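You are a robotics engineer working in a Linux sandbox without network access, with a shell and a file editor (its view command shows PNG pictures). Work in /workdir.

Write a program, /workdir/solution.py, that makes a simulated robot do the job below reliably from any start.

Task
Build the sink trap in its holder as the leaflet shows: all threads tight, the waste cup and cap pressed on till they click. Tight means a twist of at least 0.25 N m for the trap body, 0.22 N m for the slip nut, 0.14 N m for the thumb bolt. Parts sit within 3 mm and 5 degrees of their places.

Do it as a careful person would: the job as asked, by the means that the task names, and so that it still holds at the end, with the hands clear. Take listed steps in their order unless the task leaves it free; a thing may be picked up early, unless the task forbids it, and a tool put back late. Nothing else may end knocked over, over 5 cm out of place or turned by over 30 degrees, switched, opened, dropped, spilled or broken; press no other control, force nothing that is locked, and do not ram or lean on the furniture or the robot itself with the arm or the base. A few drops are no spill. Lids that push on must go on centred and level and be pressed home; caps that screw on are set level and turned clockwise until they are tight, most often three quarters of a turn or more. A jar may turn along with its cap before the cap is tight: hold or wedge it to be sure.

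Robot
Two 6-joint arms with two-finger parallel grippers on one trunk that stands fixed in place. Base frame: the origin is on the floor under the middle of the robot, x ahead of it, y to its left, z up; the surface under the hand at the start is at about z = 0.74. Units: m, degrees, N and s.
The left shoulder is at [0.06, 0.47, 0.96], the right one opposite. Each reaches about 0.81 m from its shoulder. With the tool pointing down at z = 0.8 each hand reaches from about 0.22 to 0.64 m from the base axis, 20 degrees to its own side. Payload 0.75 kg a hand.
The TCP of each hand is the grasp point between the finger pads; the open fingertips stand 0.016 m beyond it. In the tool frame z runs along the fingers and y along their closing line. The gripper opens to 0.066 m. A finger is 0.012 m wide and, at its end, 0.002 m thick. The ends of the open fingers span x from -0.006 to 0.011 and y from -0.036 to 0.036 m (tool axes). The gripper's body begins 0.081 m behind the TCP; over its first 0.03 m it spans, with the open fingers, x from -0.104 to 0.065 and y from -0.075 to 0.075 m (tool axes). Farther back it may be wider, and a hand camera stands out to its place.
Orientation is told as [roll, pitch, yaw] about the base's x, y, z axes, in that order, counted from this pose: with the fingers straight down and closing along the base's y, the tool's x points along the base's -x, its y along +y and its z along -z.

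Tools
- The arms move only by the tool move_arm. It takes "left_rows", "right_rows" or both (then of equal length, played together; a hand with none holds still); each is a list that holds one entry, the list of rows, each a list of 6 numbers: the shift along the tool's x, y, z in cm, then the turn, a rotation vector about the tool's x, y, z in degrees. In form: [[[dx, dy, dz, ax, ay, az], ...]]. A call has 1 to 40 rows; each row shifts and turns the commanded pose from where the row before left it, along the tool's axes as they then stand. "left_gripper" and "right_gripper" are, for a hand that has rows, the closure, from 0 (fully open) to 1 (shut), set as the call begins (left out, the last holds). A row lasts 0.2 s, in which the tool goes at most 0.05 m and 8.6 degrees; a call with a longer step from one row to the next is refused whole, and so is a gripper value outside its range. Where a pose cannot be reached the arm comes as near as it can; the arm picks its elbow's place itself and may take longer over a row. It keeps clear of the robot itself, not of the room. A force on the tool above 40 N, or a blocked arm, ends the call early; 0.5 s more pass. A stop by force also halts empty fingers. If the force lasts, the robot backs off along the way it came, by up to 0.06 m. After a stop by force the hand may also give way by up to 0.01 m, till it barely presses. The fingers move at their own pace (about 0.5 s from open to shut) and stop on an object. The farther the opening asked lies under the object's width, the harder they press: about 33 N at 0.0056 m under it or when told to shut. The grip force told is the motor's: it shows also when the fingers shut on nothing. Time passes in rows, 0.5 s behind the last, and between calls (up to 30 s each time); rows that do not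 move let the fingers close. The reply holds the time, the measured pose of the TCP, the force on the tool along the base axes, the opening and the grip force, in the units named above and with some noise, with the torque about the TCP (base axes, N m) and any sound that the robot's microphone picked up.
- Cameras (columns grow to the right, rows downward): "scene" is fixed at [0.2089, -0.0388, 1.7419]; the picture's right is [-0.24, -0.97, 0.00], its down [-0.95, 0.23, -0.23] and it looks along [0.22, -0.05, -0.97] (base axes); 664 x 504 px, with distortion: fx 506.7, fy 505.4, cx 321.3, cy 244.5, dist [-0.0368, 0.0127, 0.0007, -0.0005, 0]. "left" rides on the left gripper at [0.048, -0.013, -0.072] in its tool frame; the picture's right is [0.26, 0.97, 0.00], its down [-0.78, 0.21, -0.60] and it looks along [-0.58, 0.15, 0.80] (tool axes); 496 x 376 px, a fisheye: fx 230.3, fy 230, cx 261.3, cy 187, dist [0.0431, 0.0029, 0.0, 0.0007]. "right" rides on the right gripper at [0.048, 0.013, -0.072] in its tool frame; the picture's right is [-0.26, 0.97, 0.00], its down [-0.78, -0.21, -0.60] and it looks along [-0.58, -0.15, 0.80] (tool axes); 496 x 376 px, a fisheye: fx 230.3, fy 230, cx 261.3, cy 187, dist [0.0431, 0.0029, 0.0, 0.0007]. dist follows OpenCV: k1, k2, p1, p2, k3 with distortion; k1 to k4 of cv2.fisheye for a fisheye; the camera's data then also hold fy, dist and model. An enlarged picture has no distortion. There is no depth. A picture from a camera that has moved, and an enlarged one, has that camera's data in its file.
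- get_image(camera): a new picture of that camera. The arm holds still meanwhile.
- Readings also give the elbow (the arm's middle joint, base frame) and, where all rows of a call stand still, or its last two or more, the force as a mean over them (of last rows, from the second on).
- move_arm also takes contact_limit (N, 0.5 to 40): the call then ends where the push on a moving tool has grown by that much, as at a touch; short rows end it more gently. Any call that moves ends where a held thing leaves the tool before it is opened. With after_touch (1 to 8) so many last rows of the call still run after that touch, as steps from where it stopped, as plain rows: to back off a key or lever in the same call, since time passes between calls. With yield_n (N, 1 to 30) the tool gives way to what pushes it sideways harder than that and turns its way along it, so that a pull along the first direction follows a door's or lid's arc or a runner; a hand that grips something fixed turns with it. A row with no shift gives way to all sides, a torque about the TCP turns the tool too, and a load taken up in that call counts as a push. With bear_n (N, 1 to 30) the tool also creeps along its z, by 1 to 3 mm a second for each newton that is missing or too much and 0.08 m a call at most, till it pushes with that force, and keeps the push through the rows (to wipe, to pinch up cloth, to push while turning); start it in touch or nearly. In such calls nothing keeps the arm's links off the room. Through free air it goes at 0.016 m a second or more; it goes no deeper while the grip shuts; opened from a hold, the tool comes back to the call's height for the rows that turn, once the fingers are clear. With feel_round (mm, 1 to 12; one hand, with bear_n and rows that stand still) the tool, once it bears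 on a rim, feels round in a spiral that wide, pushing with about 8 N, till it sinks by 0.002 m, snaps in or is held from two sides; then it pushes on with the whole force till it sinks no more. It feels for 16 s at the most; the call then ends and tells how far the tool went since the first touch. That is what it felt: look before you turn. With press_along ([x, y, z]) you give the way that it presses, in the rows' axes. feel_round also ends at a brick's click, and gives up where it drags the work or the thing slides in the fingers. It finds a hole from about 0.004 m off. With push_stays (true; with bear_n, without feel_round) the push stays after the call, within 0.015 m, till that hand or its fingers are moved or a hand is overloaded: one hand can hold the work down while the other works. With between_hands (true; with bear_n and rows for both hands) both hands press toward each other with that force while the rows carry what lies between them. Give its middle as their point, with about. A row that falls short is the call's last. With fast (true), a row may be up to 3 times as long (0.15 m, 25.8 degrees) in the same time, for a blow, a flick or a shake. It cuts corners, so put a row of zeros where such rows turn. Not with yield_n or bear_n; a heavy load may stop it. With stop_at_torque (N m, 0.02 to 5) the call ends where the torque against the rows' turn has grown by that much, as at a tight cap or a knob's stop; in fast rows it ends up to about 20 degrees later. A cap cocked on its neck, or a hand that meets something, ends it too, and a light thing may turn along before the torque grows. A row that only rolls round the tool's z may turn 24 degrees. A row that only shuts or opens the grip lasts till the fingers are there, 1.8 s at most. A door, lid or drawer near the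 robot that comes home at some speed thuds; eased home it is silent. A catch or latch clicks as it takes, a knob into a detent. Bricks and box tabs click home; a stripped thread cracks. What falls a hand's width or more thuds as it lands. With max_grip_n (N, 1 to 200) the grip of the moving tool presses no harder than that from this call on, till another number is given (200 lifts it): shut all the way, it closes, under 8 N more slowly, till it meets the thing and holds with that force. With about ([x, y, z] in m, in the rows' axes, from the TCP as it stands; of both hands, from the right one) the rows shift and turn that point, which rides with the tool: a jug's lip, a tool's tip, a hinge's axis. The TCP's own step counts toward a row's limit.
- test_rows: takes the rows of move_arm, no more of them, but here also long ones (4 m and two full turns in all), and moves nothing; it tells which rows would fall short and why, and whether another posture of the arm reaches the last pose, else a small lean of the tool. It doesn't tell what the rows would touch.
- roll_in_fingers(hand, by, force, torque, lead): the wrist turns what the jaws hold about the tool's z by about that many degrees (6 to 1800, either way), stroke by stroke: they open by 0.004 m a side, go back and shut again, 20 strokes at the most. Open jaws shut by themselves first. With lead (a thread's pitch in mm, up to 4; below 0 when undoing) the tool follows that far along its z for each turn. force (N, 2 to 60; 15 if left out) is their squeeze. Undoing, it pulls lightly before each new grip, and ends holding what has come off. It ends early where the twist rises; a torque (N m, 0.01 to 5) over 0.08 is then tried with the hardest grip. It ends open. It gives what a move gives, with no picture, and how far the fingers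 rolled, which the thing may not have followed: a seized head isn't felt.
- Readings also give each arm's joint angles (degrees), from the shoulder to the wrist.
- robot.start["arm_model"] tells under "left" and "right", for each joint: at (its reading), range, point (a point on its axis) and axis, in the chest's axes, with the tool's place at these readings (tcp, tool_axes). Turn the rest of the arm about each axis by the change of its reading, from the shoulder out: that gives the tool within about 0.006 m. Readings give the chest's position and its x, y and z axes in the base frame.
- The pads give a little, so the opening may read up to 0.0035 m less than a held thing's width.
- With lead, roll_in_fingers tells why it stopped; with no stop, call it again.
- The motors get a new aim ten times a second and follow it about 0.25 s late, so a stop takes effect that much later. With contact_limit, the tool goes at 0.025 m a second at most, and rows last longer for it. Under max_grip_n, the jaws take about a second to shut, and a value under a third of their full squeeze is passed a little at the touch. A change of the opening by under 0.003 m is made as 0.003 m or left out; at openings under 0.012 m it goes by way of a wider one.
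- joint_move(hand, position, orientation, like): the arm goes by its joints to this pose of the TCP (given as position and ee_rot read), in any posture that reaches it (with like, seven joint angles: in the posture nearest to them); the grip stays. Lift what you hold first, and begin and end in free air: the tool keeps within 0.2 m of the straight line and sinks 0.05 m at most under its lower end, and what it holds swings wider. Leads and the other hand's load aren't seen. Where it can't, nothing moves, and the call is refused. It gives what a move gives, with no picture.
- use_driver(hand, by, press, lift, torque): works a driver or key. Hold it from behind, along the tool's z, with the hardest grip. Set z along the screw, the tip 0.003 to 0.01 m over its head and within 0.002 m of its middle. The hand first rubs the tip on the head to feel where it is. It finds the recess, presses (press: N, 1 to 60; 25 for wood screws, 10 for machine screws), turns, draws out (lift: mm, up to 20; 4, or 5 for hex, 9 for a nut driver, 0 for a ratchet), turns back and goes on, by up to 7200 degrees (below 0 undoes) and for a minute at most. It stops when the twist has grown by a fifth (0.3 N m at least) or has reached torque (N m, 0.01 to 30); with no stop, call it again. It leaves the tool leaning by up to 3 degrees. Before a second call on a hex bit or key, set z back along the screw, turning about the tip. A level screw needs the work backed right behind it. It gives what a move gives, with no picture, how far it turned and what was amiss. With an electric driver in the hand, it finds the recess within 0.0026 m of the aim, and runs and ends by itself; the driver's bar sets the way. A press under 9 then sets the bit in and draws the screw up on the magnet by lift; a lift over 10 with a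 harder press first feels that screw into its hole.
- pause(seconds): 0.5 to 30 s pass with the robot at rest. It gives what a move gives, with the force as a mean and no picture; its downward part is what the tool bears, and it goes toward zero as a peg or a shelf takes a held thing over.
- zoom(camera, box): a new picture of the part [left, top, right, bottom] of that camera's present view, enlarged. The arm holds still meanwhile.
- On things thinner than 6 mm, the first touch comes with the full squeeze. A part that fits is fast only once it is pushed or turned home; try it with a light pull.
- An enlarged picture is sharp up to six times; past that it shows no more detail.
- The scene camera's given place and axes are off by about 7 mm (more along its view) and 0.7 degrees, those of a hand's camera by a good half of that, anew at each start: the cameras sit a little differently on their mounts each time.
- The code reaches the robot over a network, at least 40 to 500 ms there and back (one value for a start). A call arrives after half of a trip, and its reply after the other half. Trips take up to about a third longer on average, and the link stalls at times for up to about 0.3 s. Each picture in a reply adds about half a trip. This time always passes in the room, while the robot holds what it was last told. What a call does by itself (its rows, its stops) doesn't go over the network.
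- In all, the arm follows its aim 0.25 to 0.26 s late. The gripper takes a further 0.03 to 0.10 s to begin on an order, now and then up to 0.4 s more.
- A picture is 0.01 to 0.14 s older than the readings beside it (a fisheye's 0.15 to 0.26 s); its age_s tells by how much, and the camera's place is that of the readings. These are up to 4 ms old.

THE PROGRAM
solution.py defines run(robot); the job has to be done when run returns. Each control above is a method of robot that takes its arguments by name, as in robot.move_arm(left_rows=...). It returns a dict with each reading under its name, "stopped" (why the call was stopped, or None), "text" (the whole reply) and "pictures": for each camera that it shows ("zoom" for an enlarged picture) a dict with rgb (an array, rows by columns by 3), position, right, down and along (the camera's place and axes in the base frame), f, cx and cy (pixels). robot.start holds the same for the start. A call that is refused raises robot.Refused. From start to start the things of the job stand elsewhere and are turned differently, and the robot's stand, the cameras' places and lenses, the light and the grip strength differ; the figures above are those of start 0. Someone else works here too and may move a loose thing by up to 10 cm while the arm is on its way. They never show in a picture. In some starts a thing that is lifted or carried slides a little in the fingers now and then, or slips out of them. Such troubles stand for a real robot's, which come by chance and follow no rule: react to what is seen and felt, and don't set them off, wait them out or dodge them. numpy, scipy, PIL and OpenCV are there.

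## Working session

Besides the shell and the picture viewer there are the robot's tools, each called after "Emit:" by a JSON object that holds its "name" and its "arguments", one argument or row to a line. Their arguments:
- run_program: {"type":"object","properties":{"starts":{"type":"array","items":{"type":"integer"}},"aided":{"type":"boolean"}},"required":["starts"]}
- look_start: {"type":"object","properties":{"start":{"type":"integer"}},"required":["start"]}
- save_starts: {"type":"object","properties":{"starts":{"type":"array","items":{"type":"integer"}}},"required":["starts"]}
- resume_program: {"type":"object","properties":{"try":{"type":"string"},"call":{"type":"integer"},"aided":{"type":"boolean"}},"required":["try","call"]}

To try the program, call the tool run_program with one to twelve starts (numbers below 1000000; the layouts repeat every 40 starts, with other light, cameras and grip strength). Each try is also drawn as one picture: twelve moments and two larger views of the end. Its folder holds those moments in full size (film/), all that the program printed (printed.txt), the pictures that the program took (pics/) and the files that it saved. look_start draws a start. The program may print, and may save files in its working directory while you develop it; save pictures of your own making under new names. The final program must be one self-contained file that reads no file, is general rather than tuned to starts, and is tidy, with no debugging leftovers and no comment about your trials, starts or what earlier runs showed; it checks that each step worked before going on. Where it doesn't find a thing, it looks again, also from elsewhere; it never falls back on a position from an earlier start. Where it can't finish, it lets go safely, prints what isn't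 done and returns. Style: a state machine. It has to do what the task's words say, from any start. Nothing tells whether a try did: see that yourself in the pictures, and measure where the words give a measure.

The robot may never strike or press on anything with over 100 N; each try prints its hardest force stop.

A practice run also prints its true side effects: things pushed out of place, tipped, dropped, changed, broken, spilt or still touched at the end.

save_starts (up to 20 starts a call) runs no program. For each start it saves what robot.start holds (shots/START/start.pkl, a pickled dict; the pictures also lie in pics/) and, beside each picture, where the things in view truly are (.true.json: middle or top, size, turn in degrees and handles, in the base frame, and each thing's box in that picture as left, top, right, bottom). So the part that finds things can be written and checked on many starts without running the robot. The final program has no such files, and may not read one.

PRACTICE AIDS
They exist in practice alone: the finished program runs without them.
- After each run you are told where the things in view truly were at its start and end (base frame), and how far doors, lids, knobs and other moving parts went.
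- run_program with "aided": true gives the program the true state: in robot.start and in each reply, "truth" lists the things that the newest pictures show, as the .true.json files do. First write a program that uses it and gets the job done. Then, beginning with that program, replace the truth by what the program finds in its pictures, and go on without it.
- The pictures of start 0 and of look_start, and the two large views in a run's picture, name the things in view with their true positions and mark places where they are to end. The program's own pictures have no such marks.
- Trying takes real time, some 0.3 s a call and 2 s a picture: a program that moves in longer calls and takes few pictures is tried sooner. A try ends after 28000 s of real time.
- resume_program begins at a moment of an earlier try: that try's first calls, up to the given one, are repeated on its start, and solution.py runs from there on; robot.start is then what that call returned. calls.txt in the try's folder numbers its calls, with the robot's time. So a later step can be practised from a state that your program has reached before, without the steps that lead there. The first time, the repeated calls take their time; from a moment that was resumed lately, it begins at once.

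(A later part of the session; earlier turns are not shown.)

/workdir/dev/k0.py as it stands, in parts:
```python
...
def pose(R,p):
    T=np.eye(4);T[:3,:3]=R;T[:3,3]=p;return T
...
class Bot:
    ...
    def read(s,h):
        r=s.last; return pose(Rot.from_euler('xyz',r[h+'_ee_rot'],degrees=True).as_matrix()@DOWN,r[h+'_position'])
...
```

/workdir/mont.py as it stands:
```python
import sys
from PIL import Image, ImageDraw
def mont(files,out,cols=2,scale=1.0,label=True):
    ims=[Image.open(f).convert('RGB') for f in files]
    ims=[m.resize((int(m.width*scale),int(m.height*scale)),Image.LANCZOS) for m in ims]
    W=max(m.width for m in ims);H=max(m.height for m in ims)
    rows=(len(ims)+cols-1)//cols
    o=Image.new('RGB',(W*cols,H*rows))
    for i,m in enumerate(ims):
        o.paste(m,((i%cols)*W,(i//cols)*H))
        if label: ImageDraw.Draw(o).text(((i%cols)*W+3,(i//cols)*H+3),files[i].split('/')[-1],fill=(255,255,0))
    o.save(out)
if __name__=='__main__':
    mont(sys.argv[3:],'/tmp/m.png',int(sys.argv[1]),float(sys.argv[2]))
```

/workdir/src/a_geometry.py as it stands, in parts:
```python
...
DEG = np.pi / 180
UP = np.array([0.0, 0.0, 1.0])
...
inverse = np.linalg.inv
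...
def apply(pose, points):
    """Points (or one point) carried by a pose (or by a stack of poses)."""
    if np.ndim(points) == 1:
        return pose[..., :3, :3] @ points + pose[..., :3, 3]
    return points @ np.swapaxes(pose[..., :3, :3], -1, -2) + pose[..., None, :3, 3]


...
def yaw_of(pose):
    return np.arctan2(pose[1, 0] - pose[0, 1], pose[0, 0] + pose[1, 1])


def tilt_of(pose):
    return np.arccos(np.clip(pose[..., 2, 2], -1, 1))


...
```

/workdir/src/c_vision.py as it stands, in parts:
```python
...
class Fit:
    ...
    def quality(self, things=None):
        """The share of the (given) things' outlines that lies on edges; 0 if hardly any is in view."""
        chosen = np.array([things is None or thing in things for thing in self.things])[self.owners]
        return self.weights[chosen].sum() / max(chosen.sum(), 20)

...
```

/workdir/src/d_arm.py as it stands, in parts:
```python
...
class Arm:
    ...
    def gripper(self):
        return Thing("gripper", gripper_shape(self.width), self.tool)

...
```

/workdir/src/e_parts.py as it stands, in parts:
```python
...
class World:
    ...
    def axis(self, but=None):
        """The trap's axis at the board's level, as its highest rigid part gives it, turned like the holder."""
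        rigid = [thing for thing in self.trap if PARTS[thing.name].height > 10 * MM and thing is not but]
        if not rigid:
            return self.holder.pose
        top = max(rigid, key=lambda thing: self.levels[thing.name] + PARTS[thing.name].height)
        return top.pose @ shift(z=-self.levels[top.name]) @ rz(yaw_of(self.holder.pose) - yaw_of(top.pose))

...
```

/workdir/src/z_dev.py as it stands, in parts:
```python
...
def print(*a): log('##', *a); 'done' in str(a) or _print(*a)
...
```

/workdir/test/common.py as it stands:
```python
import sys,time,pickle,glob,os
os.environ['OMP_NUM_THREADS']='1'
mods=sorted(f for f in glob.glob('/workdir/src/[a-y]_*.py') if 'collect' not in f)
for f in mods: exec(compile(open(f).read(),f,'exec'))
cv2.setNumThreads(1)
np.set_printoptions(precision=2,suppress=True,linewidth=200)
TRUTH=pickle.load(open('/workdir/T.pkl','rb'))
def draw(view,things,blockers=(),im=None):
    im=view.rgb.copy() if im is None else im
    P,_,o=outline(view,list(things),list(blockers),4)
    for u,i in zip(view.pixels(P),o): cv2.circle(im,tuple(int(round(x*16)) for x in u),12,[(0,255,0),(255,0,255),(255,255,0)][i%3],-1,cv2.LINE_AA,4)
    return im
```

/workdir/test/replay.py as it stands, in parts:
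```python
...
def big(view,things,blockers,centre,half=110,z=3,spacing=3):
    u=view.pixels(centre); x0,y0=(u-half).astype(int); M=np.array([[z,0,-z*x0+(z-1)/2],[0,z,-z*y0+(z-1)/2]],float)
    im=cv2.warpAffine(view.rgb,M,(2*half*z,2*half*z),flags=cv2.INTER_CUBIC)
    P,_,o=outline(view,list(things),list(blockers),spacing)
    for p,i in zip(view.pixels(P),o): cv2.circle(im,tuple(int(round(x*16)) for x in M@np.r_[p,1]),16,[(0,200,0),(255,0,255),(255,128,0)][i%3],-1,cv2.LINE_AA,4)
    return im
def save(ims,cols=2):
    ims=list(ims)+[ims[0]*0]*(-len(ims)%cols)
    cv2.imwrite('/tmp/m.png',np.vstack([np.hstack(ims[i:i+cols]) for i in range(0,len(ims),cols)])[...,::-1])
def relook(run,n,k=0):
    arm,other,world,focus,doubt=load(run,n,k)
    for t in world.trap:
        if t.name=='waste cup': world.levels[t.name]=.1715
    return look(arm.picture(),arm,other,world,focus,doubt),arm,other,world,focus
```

```bash
cd /workdir && cat runs/036_start19/printed.txt | head -30; grep -n "trap body" runs/036_start19/out.txt | head -60; wc -l runs/036_start19/out.txt
```

```text
trap body: it is not seen to sit right
trap body: it is not seen to sit right
trap body: the right hand's camera does not see what it should
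trap body: it is not seen to sit right
trap body: the right arm was stopped: stopped in row 7 (right hand): the force on the tool passed its limit at 42 N (the readings are from after the stop); the commanded pose is now the measured one
trap body: it is not seen to sit right
trap body: it is not seen to sit right
trap body: the trap is not where it was
trap body: it is not seen to sit right
trap body: the fingers closed to 46 mm on it
7:    trap body err[ 0.8  0.7 -2.6] tilt 90/90
96:plan [trap body] call 72 t189.5 real 490 cpu 65
98:take [trap body] call 72 t189.5 real 508 cpu 75
114:stage [trap body] call 87 t238.3 real 596 cpu 79
127:plan [trap body] call 98 t269.0 real 677 cpu 82
129:take [trap body] call 98 t269.0 real 678 cpu 82
143:insert [trap body] call 111 t304.2 real 738 cpu 86
160:inspect [trap body] call 125 t339.4 real 827 cpu 89
169:## trap body: it is not seen to sit right
170:recover [trap body] call 130 t351.1 real 853 cpu 94
171:survey [trap body] call 130 t351.1 real 853 cpu 94
173:    trap body err[-2.5 -1.5  2.8] tilt 1/0
182:plan [trap body] call 137 t358.4 real 881 cpu 96
184:take [trap body] call 137 t358.4 real 882 cpu 97
197:insert [trap body] call 149 t392.2 real 942 cpu 101
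245:inspect [trap body] call 190 t477.0 real 1255 cpu 106
251:## trap body: it is not seen to sit right
252:recover [trap body] call 195 t491.6 real 1284 cpu 109
253:survey [trap body] call 195 t491.6 real 1284 cpu 109
255:    trap body err[  6.5  -1.6 -10.4] tilt 103/91
264:plan [trap body] call 202 t498.7 real 1348 cpu 149
266:take [trap body] call 202 t498.7 real 1354 cpu 155
270:plan [trap body] call 205 t544.9 real 1403 cpu 157
272:take [trap body] call 205 t544.9 real 1411 cpu 165
282:stage [trap body] call 214 t572.8 real 1459 cpu 169
295:plan [trap body] call 226 t608.1 real 1589 cpu 173
297:take [trap body] call 226 t608.1 real 1590 cpu 174
300:look_around [trap body] call 228 t613.3 real 1601 cpu 175
302:plan [trap body] call 230 t616.7 real 1630 cpu 197
304:take [trap body] call 230 t616.7 real 1631 cpu 198
310:plan [trap body] call 235 t655.9 real 1687 cpu 201
312:take [trap body] call 235 t655.9 real 1688 cpu 202
325:insert [trap body] call 247 t683.0 real 1741 cpu 205
353:## trap body: the right hand's camera does not see what it should
354:recover [trap body] call 271 t735.4 real 1930 cpu 210
356:survey [trap body] call 272 t738.7 real 1940 cpu 210
358:    trap body MISSING
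367:plan [trap body] call 279 t746.0 real 2003 cpu 214
371:insert [trap body] call 282 t761.1 real 2048 cpu 215
419:inspect [trap body] call 324 t854.8 real 2421 cpu 222
425:## trap body: it is not seen to sit right
426:recover [trap body] call 329 t873.4 real 2451 cpu 225
427:survey [trap body] call 329 t873.4 real 2451 cpu 225
429:    trap body err[ 1.3 -3.4 -3.9] tilt 104/100
438:plan [trap body] call 336 t880.7 real 2505 cpu 255
440:take [trap body] call 336 t880.7 real 2511 cpu 261
454:stage [trap body] call 349 t946.9 real 2600 cpu 264
459:## trap body: the right arm was stopped: stopped in row 7 (right hand): the force on the tool passed its limit at 42 N (the readings are from after the stop); the commanded pose is now the measured one
460:recover [trap body] call 354 t965.7 real 2660 cpu 266
462:survey [trap body] call 355 t967.8 real 2665 cpu 266
464:    trap body MISSING
473:plan [trap body] call 362 t975.1 real 2722 cpu 268
475:stage [trap body] call 363 t975.1 real 2729 cpu 268
488:plan [trap body] call 374 t1011.4 real 2821 cpu 272
490:take [trap body] call 374 t1011.4 real 2822 cpu 273
502:insert [trap body] call 385 t1037.3 real 2878 cpu 278
550:inspect [trap body] call 427 t1136.3 real 3245 cpu 285
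556:## trap body: it is not seen to sit right
557:recover [trap body] call 432 t1157.1 real 3283 cpu 290
558:survey [trap body] call 432 t1157.1 real 3283 cpu 290
792 runs/036_start19/out.txt
```

```bash
cd /workdir && grep -n -E "^(survey|plan|take|insert|inspect|stage|##|  pick|  sits|    [a-z]+ [a-z ]+(err|MISSING))" runs/036_start21/out.txt | awk -F: '$1>1' | sed -n 1,140p | cut -c1-170
```

```text
2:survey [sediment cup] call 4 t5.3 real 14 cpu 1
5:    sediment cup err[ 0.5 -0.8 -0.3] tilt 0/0
6:    lower sealing ring err[ 0.  -0.   0.3] tilt 0/0
7:    trap body err[-0.2 -0.1 -1.4] tilt 90/90
8:    dip tube err[ 0.  -0.2  0.5] tilt 0/0
9:    red washer err[-0.3  0.4  0.6] tilt 19/19
10:    slip nut err[ 0.6 -0.9 -0.5] tilt 16/15
11:    waste cup err[ 0.  -0.1  0.8] tilt 0/0
12:    upper sealing ring err[-0.  -0.1  0.3] tilt 0/0
13:    waste strainer err[ 0.1 -0.8  0.5] tilt 0/0
14:    thumb bolt err[ 0.5 -0.7 -0.4] tilt 90/90
15:    waste cap err[ 0.  -0.2 -0.1] tilt 0/0
16:plan [sediment cup] call 13 t12.6 real 113 cpu 48
22:  pick left 36 cost 0.1 at [ 541.9  106.6  747.7] tilt 0 
23:take [sediment cup] call 18 t70.1 real 200 cpu 49
29:## sediment cup: it is not where it was
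31:survey [sediment cup] call 22 t86.5 real 232 cpu 50
33:    sediment cup err[ 0.2 -1.   0.1] tilt 0/0
34:    lower sealing ring err[ 0.  -0.1  0.3] tilt 0/0
35:    trap body err[-0.2 -0.2 -1.4] tilt 90/90
36:    dip tube err[ 0.  -0.3  0.5] tilt 0/0
37:    red washer err[-0.3  0.4  0.6] tilt 19/19
38:    slip nut err[ 0.6 -1.  -0.5] tilt 16/15
39:    waste cup err[ 0.  -0.2  0.8] tilt 0/0
40:    upper sealing ring err[-0.  -0.2  0.3] tilt 0/0
41:    waste strainer err[ 0.1 -0.8  0.5] tilt 0/0
42:    thumb bolt err[-1.5 -1.7 -0.4] tilt 90/90
43:    waste cap err[ 0.  -0.3 -0.1] tilt 0/0
44:plan [sediment cup] call 29 t95.3 real 272 cpu 53
45:  pick left 36 cost 0.1 at [ 561.7  129.3  748.1] tilt 0 
46:take [sediment cup] call 29 t95.3 real 272 cpu 53
58:insert [sediment cup] call 40 t127.9 real 326 cpu 55
78:inspect [sediment cup] call 56 t160.0 real 408 cpu 57
80:  sits True [-1.4  1.3 10.4] level 10.0 tilt 0.8
82:## sediment cup: done
83:plan [lower sealing ring] call 57 t160.0 real 413 cpu 57
84:  pick left 36 cost 0.0 at [ 446.5  108.5  755.4] tilt 0 
85:take [lower sealing ring] call 57 t160.0 real 413 cpu 57
96:insert [lower sealing ring] call 67 t185.6 real 458 cpu 59
114:inspect [lower sealing ring] call 82 t216.9 real 537 cpu 60
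116:  sits True [-0.  -0.3 53.4] level 54.0 tilt 0.3
118:## lower sealing ring: done
119:plan [trap body] call 83 t216.9 real 541 cpu 60
120:  pick left 68 cost 8.3 at [ 516.3  243.4  776.5] tilt 90 rest [ 370.5   24.4  748. ] 0
121:take [trap body] call 83 t216.9 real 548 cpu 67
125:plan [trap body] call 86 t232.8 real 572 cpu 68
126:  pick left 80 cost 9.1 at [ 513.6  242.3  779.1] tilt 93 rest [ 404.5   24.4  776.5] 90
127:take [trap body] call 86 t232.8 real 583 cpu 76
139:stage [trap body] call 97 t262.9 real 639 cpu 79
148:plan [trap body] call 104 t284.4 real 691 cpu 82
149:  pick right 60f cost 2.8 at [ 404.    25.   776.5] tilt 90 
150:take [trap body] call 104 t284.4 real 691 cpu 82
162:insert [trap body] call 116 t320.4 real 752 cpu 86
180:inspect [trap body] call 131 t356.6 real 864 cpu 89
182:  sits True [ 0.3 -0.1 66.7] level 65.7 tilt 1.0
243:inspect [trap body] call 238 t618.5 real 1591 cpu 103
245:  sits True [-0.3  0.6 59.1] level 58.0 tilt 1.3
247:## trap body: done
248:plan [dip tube] call 239 t618.5 real 1595 cpu 104
249:  pick left 36 cost 0.4 at [ 357.1  242.3  748. ] tilt 0 
250:take [dip tube] call 239 t618.5 real 1595 cpu 104
262:insert [dip tube] call 251 t648.9 real 1652 cpu 105
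284:inspect [dip tube] call 270 t692.8 real 1777 cpu 107
286:  sits False [-2.4  2.1 89.9] level 91.0 tilt 4.6
289:  sits False [-2.7  2.7 90.1] level 91.0 tilt 5.3
292:  sits False [-2.3  2.  90.5] level 91.0 tilt 4.9
293:## dip tube: it is not seen to sit right
296:survey [dip tube] call 277 t705.9 real 1803 cpu 109
298:    dip tube err[-0.1  0.   0.1] tilt 4/0
299:    red washer err[-0.3  0.5  0.6] tilt 19/19
300:    slip nut err[ 0.6 -0.8 -0.5] tilt 16/15
301:    waste cup err[-293.   287.9    0.4] tilt 92/0
302:    upper sealing ring err[-0.   0.   0.3] tilt 0/0
303:    waste strainer err[-318.8  252.9   13.9] tilt 92/0
304:    thumb bolt err[-2.6 -1.5 -0.4] tilt 90/90
305:    waste cap err[ 0.  -0.1 -0.1] tilt 0/0
306:plan [dip tube] call 284 t714.0 real 1848 cpu 128
307:  pick right 44 cost 0.4 at [488.2 -15.8 838.7] tilt 4 
308:take [dip tube] call 284 t714.0 real 1848 cpu 128
320:insert [dip tube] call 295 t763.4 real 1920 cpu 129
337:inspect [dip tube] call 309 t795.9 real 2009 cpu 131
339:  sits False [-1.2 -1.6 91.4] level 91.0 tilt 3.0
342:  sits False [-3.2 -0.6 91.6] level 91.0 tilt 4.1
346:  sits False [-2.4  2.8 90.1] level 91.0 tilt 5.1
347:## dip tube: it is not seen to sit right
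350:survey [dip tube] call 317 t821.5 real 2046 cpu 132
352:    dip tube err[ 0.4 -0.3 -0.4] tilt 5/0
353:    red washer err[-0.3  0.5  0.6] tilt 19/19
354:    slip nut err[ 0.6 -0.8 -0.5] tilt 16/15
355:    waste cup err[-293.   287.9    0.4] tilt 92/0
356:    upper sealing ring err[-0.   0.   0.3] tilt 0/0
357:    waste strainer err[-318.8  252.9   13.9] tilt 92/0
358:    thumb bolt err[-2.6 -1.6 -0.4] tilt 90/90
359:    waste cap err[ 0.  -0.1 -0.1] tilt 0/0
360:plan [dip tube] call 324 t829.6 real 2072 cpu 135
361:  pick right 36 cost 0.3 at [488.6 -14.8 838.2] tilt 5 
362:take [dip tube] call 324 t829.6 real 2072 cpu 135
375:insert [dip tube] call 336 t864.8 real 2127 cpu 136
395:inspect [dip tube] call 353 t899.0 real 2214 cpu 137
397:  sits True [-0.9 -0.5 91.2] level 91.0 tilt 1.4
399:## dip tube: done
400:plan [red washer] call 354 t899.0 real 2217 cpu 138
401:  pick right 36 cost 0.1 at [310.3 -67.5 747.3] tilt 19 
402:take [red washer] call 354 t899.0 real 2217 cpu 138
412:insert [red washer] call 363 t921.1 real 2256 cpu 139
439:inspect [red washer] call 387 t974.3 real 2395 cpu 140
441:  sits True [ -0.2   0.6 126. ] level 126.0 tilt 0.1
443:## red washer: done
444:plan [slip nut] call 388 t974.3 real 2398 cpu 141
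445:  pick right 36 cost 0.1 at [ 310.4   75.   745.9] tilt 16 
446:take [slip nut] call 388 t974.3 real 2398 cpu 141
457:insert [slip nut] call 398 t997.9 real 2442 cpu 141
482:inspect [slip nut] call 420 t1046.2 real 2579 cpu 143
484:  sits True [   0.2    0.1  124.7] level 124.7 tilt 0.2
548:inspect [slip nut] call 528 t1298.9 real 3314 cpu 148
550:  sits True [  0.3  -0.1 117.4] level 117.1 tilt 0.3
552:## slip nut: done
553:plan [waste cup] call 529 t1298.9 real 3318 cpu 148
554:## waste cup: no hand can take it from where it lies
557:survey [waste cup] call 531 t1305.7 real 3326 cpu 149
560:    waste cup err[-293.   287.9    0.4] tilt 92/0
561:    upper sealing ring err[-0.   0.   0.3] tilt 0/0
562:    waste strainer err[-318.8  252.9   13.9] tilt 92/0
563:    thumb bolt err[-2.6 -1.5 -0.4] tilt 90/90
564:    waste cap err[ 0.  -0.1 -0.1] tilt 0/0
565:plan [waste cup] call 539 t1315.7 real 3354 cpu 152
566:## waste cup: no hand can take it from where it lies
568:survey [waste cup] call 539 t1315.7 real 3354 cpu 152
569:    waste cup err[-293.   288.     0.4] tilt 92/0
570:    upper sealing ring err[-0.1  0.1  0.3] tilt 0/0
571:    waste strainer err[-318.9  253.    13.9] tilt 92/0
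572:    thumb bolt err[-2.6 -1.5 -0.4] tilt 90/90
573:    waste cap err[-0.  -0.  -0.1] tilt 0/0
574:plan [waste cup] call 545 t1315.7 real 3375 cpu 154
575:## waste cup: no hand can take it from where it lies
577:survey [waste cup] call 545 t1315.7 real 3376 cpu 155
578:    waste cup err[-293.   288.     0.4] tilt 92/0
579:    upper sealing ring err[-0.   0.1  0.3] tilt 0/0
580:    waste strainer err[-318.8  253.    13.9] tilt 92/0
581:    thumb bolt err[-2.6 -1.5 -0.4] tilt 90/90
```

```bash
cd /workdir && cat test/replay.py; ls runs/036_start21/L | grep -E "scene|job" | tr '\n' ' '; cat test/survey.py
```

```text
exec(open('/workdir/test/common.py').read())
class RLink:
    def __init__(s): s.readings=None; s.sounds=[]
def undump(f,link=None):
    class U(pickle.Unpickler):
        def persistent_load(s,p): return link if p[0]=='link' else PARTS[p[1]] if p[0]=='part' else globals()[p[1]]
    return U(open(f,'rb')).load()
def load(run,n,k=0):
    link=RLink(); arm,other,world,focus,doubt,rd=undump(f'/workdir/runs/{run}/L/{n:03d}.pkl',link); link.readings=rd
    f=sorted(glob.glob(f'/workdir/runs/{run}/L/{n:03d}_*.png'))[k]; foc,c=undump(f[:-3]+'cam'); rgb=cv2.imread(f)[...,::-1]
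    arm.picture=lambda: View(rgb,foc,c,arm.tool@arm.mount)
    return arm,other,world,focus,doubt
def big(view,things,blockers,centre,half=110,z=3,spacing=3):
    u=view.pixels(centre); x0,y0=(u-half).astype(int); M=np.array([[z,0,-z*x0+(z-1)/2],[0,z,-z*y0+(z-1)/2]],float)
    im=cv2.warpAffine(view.rgb,M,(2*half*z,2*half*z),flags=cv2.INTER_CUBIC)
    P,_,o=outline(view,list(things),list(blockers),spacing)
    for p,i in zip(view.pixels(P),o): cv2.circle(im,tuple(int(round(x*16)) for x in M@np.r_[p,1]),16,[(0,200,0),(255,0,255),(255,128,0)][i%3],-1,cv2.LINE_AA,4)
    return im
def save(ims,cols=2):
    ims=list(ims)+[ims[0]*0]*(-len(ims)%cols)
    cv2.imwrite('/tmp/m.png',np.vstack([np.hstack(ims[i:i+cols]) for i in range(0,len(ims),cols)])[...,::-1])
def relook(run,n,k=0):
    arm,other,world,focus,doubt=load(run,n,k)
    for t in world.trap:
        if t.name=='waste cup': world.levels[t.name]=.1715
    return look(arm.picture(),arm,other,world,focus,doubt),arm,other,world,focus
job104.pkl job116.pkl job13.pkl job131.pkl job132.pkl job22.pkl job238.pkl job239.pkl job251.pkl job270.pkl job275.pkl job284.pkl job29.pkl job295.pkl job309.pkl job315.pkl job324.pkl job336.pkl job353.pkl job354.pkl job363.pkl job387.pkl job388.pkl job398.pkl job40.pkl job420.pkl job421.pkl job528.pkl job529.pkl job539.pkl job545.pkl job551.pkl job557.pkl job56.pkl job563.pkl job569.pkl job57.pkl job575.pkl job581.pkl job587.pkl job67.pkl job82.pkl job83.pkl job86.pkl scene13.pkl scene284.pkl scene29.pkl scene324.pkl scene539.pkl scene545.pkl scene551.pkl scene557.pkl scene563.pkl scene569.pkl scene575.pkl scene581.pkl scene587.pkl exec(open('/workdir/test/replay.py').read())
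import multiprocessing as mp
def one(f):
    s=int(f.split('start')[1].split('/')[0]); t=time.process_time(); w=World()
    if f.endswith('survey.pkl'): d=pickle.load(open(f,'rb')); w.board.pose=blue_board(View(*d['whole'])); mk=lambda:View(*d['tiles'][:3],d['tiles'][3].copy())
    else: mk=lambda:View(*undump(f)); w.board.pose=blue_board(mk())
    v=mk()
    try: locate_board(v,w); w.holder.pose=w.board.pose; locate_leaflet(v,w); locate_holder(v,w)
    except Setback as e: return f'{s} {e}'
    b0=w.board.pose.copy(); v2=mk(); w.board.pose=shift(.012,-.008)@b0@rz(.02); locate_board(v2,w); again=twist_between(b0,w.board.pose); w.board.pose=b0
    t1=time.process_time(); find_parts(v,w,STEPS,WORK_AREA); T=TRUTH[s%40]; c=np.array(T['trap holder']['centre']); msg=''; worst=0
    for p in STEPS:
        if p.name not in w.loose: msg+=f' MISSING {p.name};'; continue
        th=w.loose[p.name]; m=apply(inverse(w.holder.pose),apply(th.pose,np.array([.0147*(p.sides==1),0,p.height/2])))+[c[0],c[1],BOARD_TOP]
        tr=min([x for n,x in T.items() if x['name'] in p.name],key=lambda x:norm(m-x['centre'])); e=(m-tr['centre'])*1e3; ti=tilt_of(th.pose)/DEG
        if norm(e)>4.5 or abs(ti-tr['tilt'])>7: msg+=f' {p.name} {e.round()} tilt {ti:.0f}/{tr["tilt"]};'
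        else: worst=max(worst,norm(e))
        if p.name=='dip tube' and ti>30: msg+=f' tube foot {apply(inverse(w.board.pose),th.pose[:3,3]).round(3)} top {apply(inverse(w.board.pose),apply(th.pose,UP*.095)).round(3)}'
    return f'{f[14:25]} {t1-t:.1f}+{time.process_time()-t1:.1f}s worst {worst:.1f} again {again[2]/DEG:.2f} {again[3:5]*1e3} {msg}'
fs=sorted(glob.glob('/workdir/runs/*/survey.pkl'))+[min(g,key=lambda f:int(f.split('scene')[1][:-4])) for d in sorted(glob.glob('/workdir/runs/03[3-9]_*')+glob.glob('/workdir/runs/04*')) for g in [glob.glob(d+'/L/scene*.pkl')] if g]
fs=[f for f in fs if len(sys.argv)<2 or any(a in f for a in sys.argv[1:])]
with mp.Pool(2) as P:
    for r in P.imap(one,fs): print(r,flush=True)
```

```bash
cd /workdir && sed -n 127,260p runs/036_start19/out.txt | cut -c1-200
```

```text
plan [trap body] call 98 t269.0 real 677 cpu 82
  pick right 36 cost 0.0 at [ 377.6   58.4  748. ] tilt 0 
take [trap body] call 98 t269.0 real 678 cpu 82
    travel#99 l 1 to[  9.  -9. 106.  -2.  73.  10.] off[-0.2 -0.2  0.1  0.  -0.2 -0.3]
    travel#100 r 1 to[ 47.  37.  79.  41.  45. -62.] off[ 0.4  0.1  0.  -0.3  0.1  0.7]
  look23 r q0.71 st0.00 d0.2° [-0.7  1.2  0.4] focus0.70 [ 0.7 -5.4  0.6] 5° err[-0.1 -1.7  0.9] tilt 1/0 1.3s
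    glide#102 z87.5 [ 0.2 -2.2 -0.3] 0.2° F[-3.9 -3.4 -1.5]
  look24 r q0.73 st0.00 d0.1° [-0.7 -0.1 -0.1] focus0.71 [ 0.3  1.5  0.9] 3° err[-0.1 -1.7  1.2] tilt 1/0 1.5s
    glide#104 z74.8 [ 1.9  0.2 -0.5] 0.3° F[ 0.7  0.3  0.7]
    glide#105 z73.9 [-1.3  0.9 -1.3] 0.1° F[-0.3  0.2 -1.8]
    glide#106 z75.2 [ 0.7  1.  -0.1] 0.4° F[ 3.2  3.  -0.7]
    glide#107 z66.8 [-0.4 -1.4  1.1] 0.2° F[-2.8 -2.1 -1.2]
    glide#108 z66.6 [-0.  -0.5  0.8] 0.1° F[-2.9 -4.3  0.1]
    squeeze#109 w38.4 gf32.2
    glide#110 z101.7 [-0.2 -1.6 -4.7] 0.5° F[ 0.8 -0.1 -1.8]
   load25 q0.64 w38.3 [ 0.1 -0.7 -0.3] [-1.8 -1.1  1. ] err[-1.6 -0.8  1.9] tilt 2/0
insert [trap body] call 111 t304.2 real 738 cpu 86
    travel#112 r 2 to[ 44.  29.  82. -28.  49.  64.] off[-0.2 -0.1  0.2  0.4  0.2 -0.3]
  look26 r q0.78 st0.73 d0.4° [ 1.  -1.6 -0.7] top err[ 0.3 -0.1 -0.1] tilt 0/0 0.2s
   load26 q0.59 w38.3 [-0.1  3.3  0.5] [ 2.8  0.2  0.7] err[-0.9 -0.2  0.5] tilt 4/2
    glide#114 z161.4 [ 1.1 -2.3 -2.2] 0.2° F[ 0.4 -0.9 -0.7]
    glide#115 z145.5 [ 0.8 -0.8 -0.1] 0.4° F[ 0.3  1.7 -0.6]
  look27 r q0.80 st0.77 d0.1° [-0.1 -0.3 -0.2] top err[ 0.5 -0.1 -0.1] tilt 0/0 0.2s
   load27 q0.62 w38.3 [ 0.2 -0.1  0.1] [-0.1 -0.2  0.1] err[-0.6 -0.2 -0.3] tilt 0/2
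    glide#117 z134.1 [-0.7  0.3 -3.6] 0.5° F[ 0.2 -0.4 -2.1]
    glide#118 z134.9 [-0.2 -0.3 -2.8] 0.3° F[-0.3 -0.6 -1.5]
    glide#119 z136.9 [-0.1 -1.  -0.7] 0.4° F[ 0.5  0.9 -1. ]
  look28 r q0.80 st0.79 d0.1° [ 0.2  0.2  0.3] top err[ 0.6 -0.2 -0.1] tilt 0/0 0.1s
   load28 q0.59 w38.3 [-0.3  0.  -0. ] [ 0.   0.3 -0. ] err[-0.9  0.2  0.6] tilt 0/2
    glide#121 z133.1 [-1.3  0.7 -0.6] 0.2° F[ 0.5  1.  -0.7]
    push#122 3 pad[ -4.2  -0.2 133. ] F[ 1.2  0.   1.8] w38.3
   stroke#123 t334.4 turned 35 Mz 18 truth -116.0 0.847
    glide#125 z179.9 [-1.  -0.2 -0.9] 0.2° F[-1.8 -1.8 -1.4]
inspect [trap body] call 125 t339.4 real 827 cpu 89
  look29 r q0.74 st0.76 d0.2° [ 0.1 -0.2 -0.3] focus0.67 [-1.6  0.7  2.2] 2° err[-2.   0.9  2.4] tilt 2/0 1.6s
  sits False [-1.1  0.4 67.8] level 65.7 tilt 1.6
    travel#127 r 1 to[ 46.  21.  91. -20.  45.  50.] off[ 0.1 -0.3  0.3 -0.4 -0.2  0.5]
  look30 r q0.78 st0.77 d0.1° [-0.4  0.4  0.6] focus0.73 [-1.4 -0.5  2.3] 3° err[-2.7 -1.3  2.8] tilt 2/0 1.6s
  sits False [-1.9 -0.1 68.1] level 65.7 tilt 1.8
    travel#129 r 1 to[ 44.  21.  91. -19.  44.  48.] off[-0.1  0.1  0.1  0.2  0.  -0.2]
  look31 r q0.78 st0.76 d0.1° [ 0.2  0.2  0.3] focus0.72 [-1.8 -0.1  2.3] 4° err[-2.5 -1.5  2.8] tilt 1/0 1.6s
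  sits False [-2.2  0.2 68.1] level 65.7 tilt 1.5
## trap body: it is not seen to sit right
recover [trap body] call 130 t351.1 real 853 cpu 94
survey [trap body] call 130 t351.1 real 853 cpu 94
    travel#131 r 1 to[ -9.  -9. 106.   2.  73. -10.] off[-0.3 -0.5 -0.2  0.1  0.2 -0.3]
    trap body err[-2.5 -1.5  2.8] tilt 1/0
    dip tube err[ 0.4  0.3  0.1] tilt 90/90
    red washer err[-0.9  0.5  1.5] tilt 5/14
    slip nut err[ 0.1  0.3  0. ] tilt 0/0
    waste cup err[ 0.1  0.1  0.9] tilt 1/0
    upper sealing ring err[-0.1  0.2  0.4] tilt 0/0
    waste strainer err[ 0.2 -0.   0.5] tilt 0/0
    thumb bolt err[-0.1 -0.5  0.7] tilt 90/91
    waste cap err[-0.1 -0.1 -0.1] tilt 0/0
plan [trap body] call 137 t358.4 real 881 cpu 96
  pick right 36 cost 0.2 at [ 495.4 -120.2  816.1] tilt 1 
take [trap body] call 137 t358.4 real 882 cpu 97
    travel#138 r 1 to[ 27.  20.  94.  37.  43. -55.] off[ 0.   0.1 -0.1 -0.3  0.2  0.3]
  look32 r q0.78 st0.74 d0.1° [-0.4  0.5 -0.2] focus0.79 [ 1.1 -0.1 -1.2] 3° err[-1.1 -2.8  1.9] tilt 1/0 1.0s
    glide#140 z151.3 [-2.   0.2 -2.2] 0.2° F[-0.8 -0.6 -0.8]
  look33 r q0.72 st0.71 d0.1° [ 0.1  0.1  0.3] focus0.72 [ 0.1  0.1 -0.2] 0° err[-1.2 -2.8  1.7] tilt 1/0 1.3s
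    glide#142 z139.1 [ 0.1  1.2 -1.4] 0.2° F[ 1.   0.  -1.7]
    glide#143 z130.8 [-2.4  0.2 -0.1] 0.3° F[ 2.4 -0.3 -0.4]
    glide#144 z130.5 [-2.2 -0.6 -0.4] 0.4° F[-1.7 -1.9 -1.4]
    glide#145 z131.3 [-0.4 -1.2  0.4] 0.0° F[ 2.7  1.9  0.3]
    glide#146 z131.5 [-0.4 -0.7  0.6] 0.3° F[-2.5 -1.3 -0.6]
    squeeze#147 w38.2 gf32.3
    glide#148 z160.3 [-0.7 -0.8 -1.4] 0.5° F[ 4.2  2.4 -1.4]
   load34 q0.67 w38.2 [-0.1 -0.5 -0.5] [-1.1 -0.1  1.8] err[-0.4 -1.4  0.4] tilt 1/1
insert [trap body] call 149 t392.2 real 942 cpu 101
    travel#150 r 1 to[ 25.  37.  68.  41.  68. -78.] off[-0.  -0.1  0.2 -0.1  0.2 -0.1]
  look35 r q0.67 st0.53 d0.2° [-0.2 -0.2 -0.2] top err[  0.6   1.3 -30.1] tilt 0/1 0.2s
   load35 q0.65 w38.2 [ 0.8  0.5  0.9] [ 0.1 -0.3  0.8] err[ 1.  -1.  -0.6] tilt 1/1
    glide#152 z149.2 [ 0.4  1.2  4.7] 0.6° F[-4.  -2.   2.6]
    glide#153 z149.7 [ 1.   0.6  5.2] 0.4° F[-4.3 -1.8 -1.6]
    glide#154 z149.1 [ 2.3  0.2  4.6] 0.7° F[ 3.  -0.2  4.5]
  look36 r q0.67 st0.53 d0.1° [-0.2  0.1  0.2] top err[ -0.8  -1.1 -18.1] tilt 1/0 0.2s
   load36 q0.65 w38.2 [-0.2  0.7 -0.4] [ 0.7  0.  -0.6] err[ 0.2 -0.5 -0.2] tilt 1/0
    glide#156 z149.4 [ 1.2  2.   5.1] 0.8° F[ 5.2  2.5  6.3]
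    glide#157 z149.3 [ 1.4  2.1  5. ] 0.8° F[ 2.5  0.8  4.4]
    glide#158 z149.4 [ 1.4  2.2  5. ] 1.1° F[ 2.8  1.4  5.4]
  look37 r q0.67 st0.53 d0.0° [-0.1  0.1 -0.3] top err[ -1.9  -2.2 -18.1] tilt 0/0 0.2s
   load37 q0.68 w38.2 [-0.7  0.9 -0.7] [ 1.   0.3 -1.6] err[ 0.3 -2.1  0.4] tilt 1/0
    glide#160 z148.8 [ 0.7  1.8  5.2] 1.0° F[ 3.4  1.4  6.2]
    glide#161 z148.9 [ 0.6  1.6  5.3] 0.8° F[-1.1  0.1  2.4]
    glide#162 z148.9 [ 0.6  1.5  5.3] 0.8° F[-2.1 -1.   4. ]
  look38 r q0.67 st0.54 d0.1° [-0. -0. -0.] top err[ -1.7  -2.3 -18.1] tilt 0/0 0.2s
   load38 q0.66 w38.2 [-0.4  0.4 -0.1] [ 0.3  0.3 -0.4] err[ 0.4 -1.8  0.4] tilt 0/0
    glide#164 z149.0 [ 0.8  2.   5.5] 0.9° F[-1.1  0.   7.8]
    glide#165 z148.7 [ 0.5  1.7  5.3] 0.6° F[ 2.5  1.3  6.1]
    glide#166 z148.7 [ 0.6  1.6  5.2] 0.8° F[ 5.2  2.2  7.7]
    glide#167 z148.7 [ 0.4  2.   5.3] 0.9° F[ 2.4  0.2  6.8]
    glide#168 z148.4 [  0.8   2.3  13. ] 1.5° F[  3.7   0.   11.4]
    glide#169 z148.3 [  1.    2.6  12.8] 1.5° F[-1.6 -1.   9.8]
    glide#170 z148.3 [  1.4   2.9  12.9] 1.5° F[-1.4 -0.8  8.7]
  look39 r q0.67 st0.52 d0.0° [-0.1 -0.1  0.1] top err[ -2.4  -3.6 -18.1] tilt 0/0 0.2s
   load39 q0.68 w38.2 [-0.7  1.2  0. ] [ 0.9  0.6 -1.1] err[ 0.3 -1.6  0.2] tilt 0/0
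    glide#172 z148.3 [  1.6   3.6  13.2] 1.5° F[  3.5   0.   10.8]
    glide#173 z148.0 [  1.5   3.6  12.9] 1.6° F[ 1.3 -0.2 11.3]
    glide#174 z148.0 [  1.2   3.5  12.9] 1.7° F[-3.3  0.9  9. ]
  look40 r q0.66 st0.53 d0.0° [-0.1 -0.1  0. ] top err[ -2.   -3.4 -18.1] tilt 0/0 0.1s
   load40 q0.67 w38.2 [-0.7  1.  -0.3] [ 0.8  0.4 -1.4] err[ 0.5 -1.5  0.3] tilt 1/0
    glide#176 z147.9 [  1.8   3.   13.3] 1.5° F[-2.2 -2.4 11.4]
    glide#177 z147.7 [  1.7   3.3  13.1] 1.5° F[-1.3 -2.2 12.2]
    glide#178 z147.8 [  1.7   3.5  13.2] 1.6° F[ 0.2 -0.8 11.8]
  look41 r q0.63 st0.48 d0.1° [ 0.   0.1  0. ] top err[ -3.7  -4.7 -18.1] tilt 0/0 0.4s
   load41 q0.67 w38.2 [-0.6  1.  -0.3] [ 0.7  0.3 -0.8] err[-0.2 -1.6  0.3] tilt 0/0
    glide#180 z148.0 [  2.8   4.4  13.5] 1.7° F[  2.8   0.4  14.1]
    glide#181 z147.5 [  2.2   4.3  13.1] 1.7° F[  3.3   2.1  12.3]
    glide#182 z147.7 [  2.2   4.2  13.3] 1.6° F[  2.4   1.   11.8]
    glide#183 z148.3 [  2.3   4.2  13.8] 1.8° F[-2.1  1.7 10. ]
    glide#184 z147.7 [  1.9   4.4  17.2] 2.0° F[  3.6   1.7  14.5]
    glide#185 z147.7 [  2.    4.4  17.2] 2.1° F[-0.4 -0.9 13.3]
    glide#186 z147.7 [  1.9   4.5  17.2] 2.1° F[  0.9   1.4  14.4]
    push#187 3 pad[   2.2    2.4  147.6] F[  3.2   1.6  11.2] w38.2
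   stroke#188 t472.0 turned 35 Mz 10 truth -123.0 0.865
    glide#190 z185.6 [-1.5 -0.8 -6.3] 1.1° F[-0.7  0.1 -1.5]
inspect [trap body] call 190 t477.0 real 1255 cpu 106
  look42 r q0.51 st0.43 d0.2° [ 0.5 -0.6 -0.6] focus0.18 [-2.5  0.8 -0.3] 5° err[ 89.6 -13.4  58.5] tilt 1/91 0.9s
    travel#192 r 1 to[ 21.  32.  78.  39.  64. -79.] off[-0.   0.5  0.3 -0.6  0.2 -0.2]
  look43 r q0.52 st0.52 d0.2° [-0.4  0.4  0.3] focus0.22 [ 4.2  2.7  1.8] 10° err[ 92.  -15.   59.8] tilt 7/91 1.0s
    travel#194 r 2 to[ 42.  24.  87. -17.  45.  44.] off[-0.1  0.3  0.3 -0.2  0.3 -0.3]
  look44 r q0.59 st0.45 d0.2° [ 0.1  0.7  0.4] focus0.30 [-13.1   1.9  12.3] 27° err[ 95.9 -13.2  73.5] tilt 27/91 1.0s
## trap body: it is not seen to sit right
recover [trap body] call 195 t491.6 real 1284 cpu 109
survey [trap body] call 195 t491.6 real 1284 cpu 109
    travel#196 r 1 to[ -9.  -9. 106.   2.  73. -10.] off[-0.1 -0.1 -0.  -0.3  0.2  0.2]
    trap body err[  6.5  -1.6 -10.4] tilt 103/91
    dip tube err[ 0.2  0.2  0.1] tilt 90/90
    red washer err[-1.1  0.4  1.5] tilt 5/14
    slip nut err[ 80.8   3.   23.4] tilt 91/0
    waste cup err[-0.1  0.   0.9] tilt 1/0
    upper sealing ring err[-0.3  0.1  0.4] tilt 0/0
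```

```bash
cd /workdir && python3 mont.py 3 1.0 runs/036_start19/L/d23.jpg runs/036_start19/L/d25l.jpg runs/036_start19/L/d28l.jpg runs/036_start19/L/d29.jpg runs/036_start19/L/d30.jpg runs/036_start19/L/d31.jpg
```

```text
(no output)
```

View /tmp/m.png

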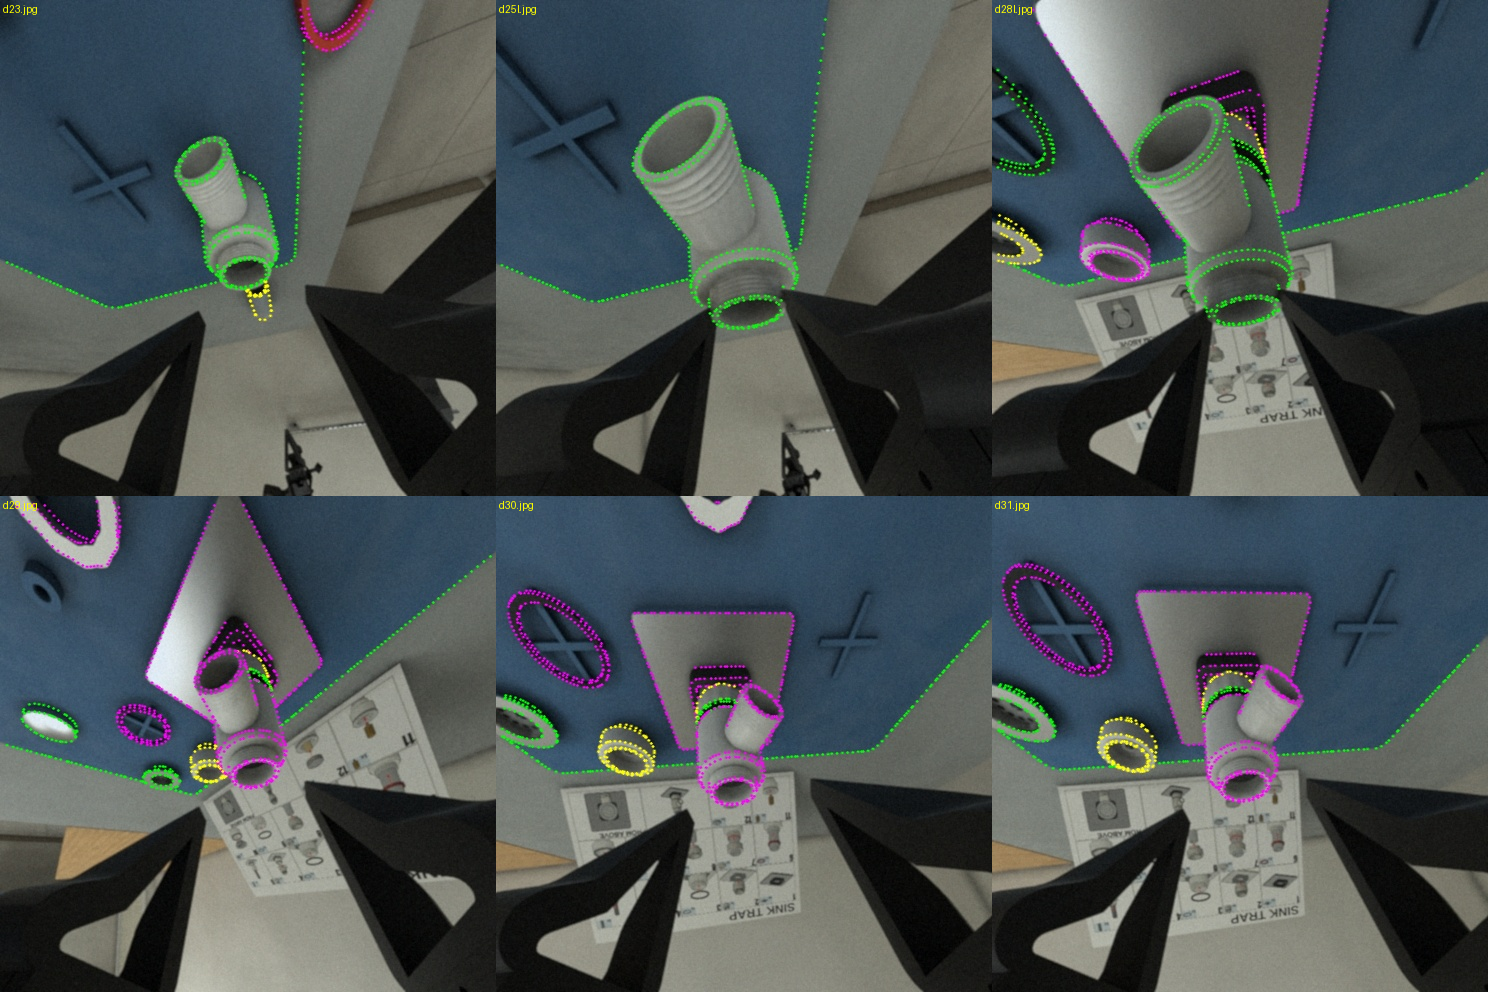

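```bash
cd /workdir && cat test/common.py && cat > test/b19.py <<'EOF'
exec(open('/workdir/test/replay.py').read())
ims=[]
for n in (29,30,31):
    fit,arm,other,world,focus=relook('036_start19',n)
    c=apply(focus.pose,UP*.04)
    print(n,fit.quality([focus]),inverse(world.axis(but=focus))@focus.pose[:,3]*1e3,tilt_of(focus.pose)/DEG,yaw_of(focus.pose)/DEG)
    ims.append(big(fit.view,[focus],[arm.gripper()],c,half=85,z=3,spacing=4))
for n in (29,30,31):
    fit,arm,other,world,focus=relook('036_start19',n)
    c=apply(focus.pose,UP*.04)
    im=big(fit.view,[world.board],[arm.gripper()],c,half=85,z=3,spacing=4)
    ims.append(np.clip((im.astype(float)-40)*2,0,255).astype(np.uint8))
save(ims,3)
EOF
python3 test/b19.py
```

```text
import sys,time,pickle,glob,os
os.environ['OMP_NUM_THREADS']='1'
mods=sorted(f for f in glob.glob('/workdir/src/[a-y]_*.py') if 'collect' not in f)
for f in mods: exec(compile(open(f).read(),f,'exec'))
cv2.setNumThreads(1)
np.set_printoptions(precision=2,suppress=True,linewidth=200)
TRUTH=pickle.load(open('/workdir/T.pkl','rb'))
def draw(view,things,blockers=(),im=None):
    im=view.rgb.copy() if im is None else im
    P,_,o=outline(view,list(things),list(blockers),4)
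    for u,i in zip(view.pixels(P),o): cv2.circle(im,tuple(int(round(x*16)) for x in u),12,[(0,255,0),(255,0,255),(255,255,0)][i%3],-1,cv2.LINE_AA,4)
    return im
29 0.6897249353605757 [  -1.23    0.64   67.93 1000.  ] 1.8424004960475073 152.77727638844328
30 0.7269555245105513 [  -1.76   -0.13   68.04 1000.  ] 1.8149793949036428 154.92176876063914
31 0.7270516359990725 [  -2.15    0.22   68.04 1000.  ] 1.3750968446861598 155.8124297929781
```

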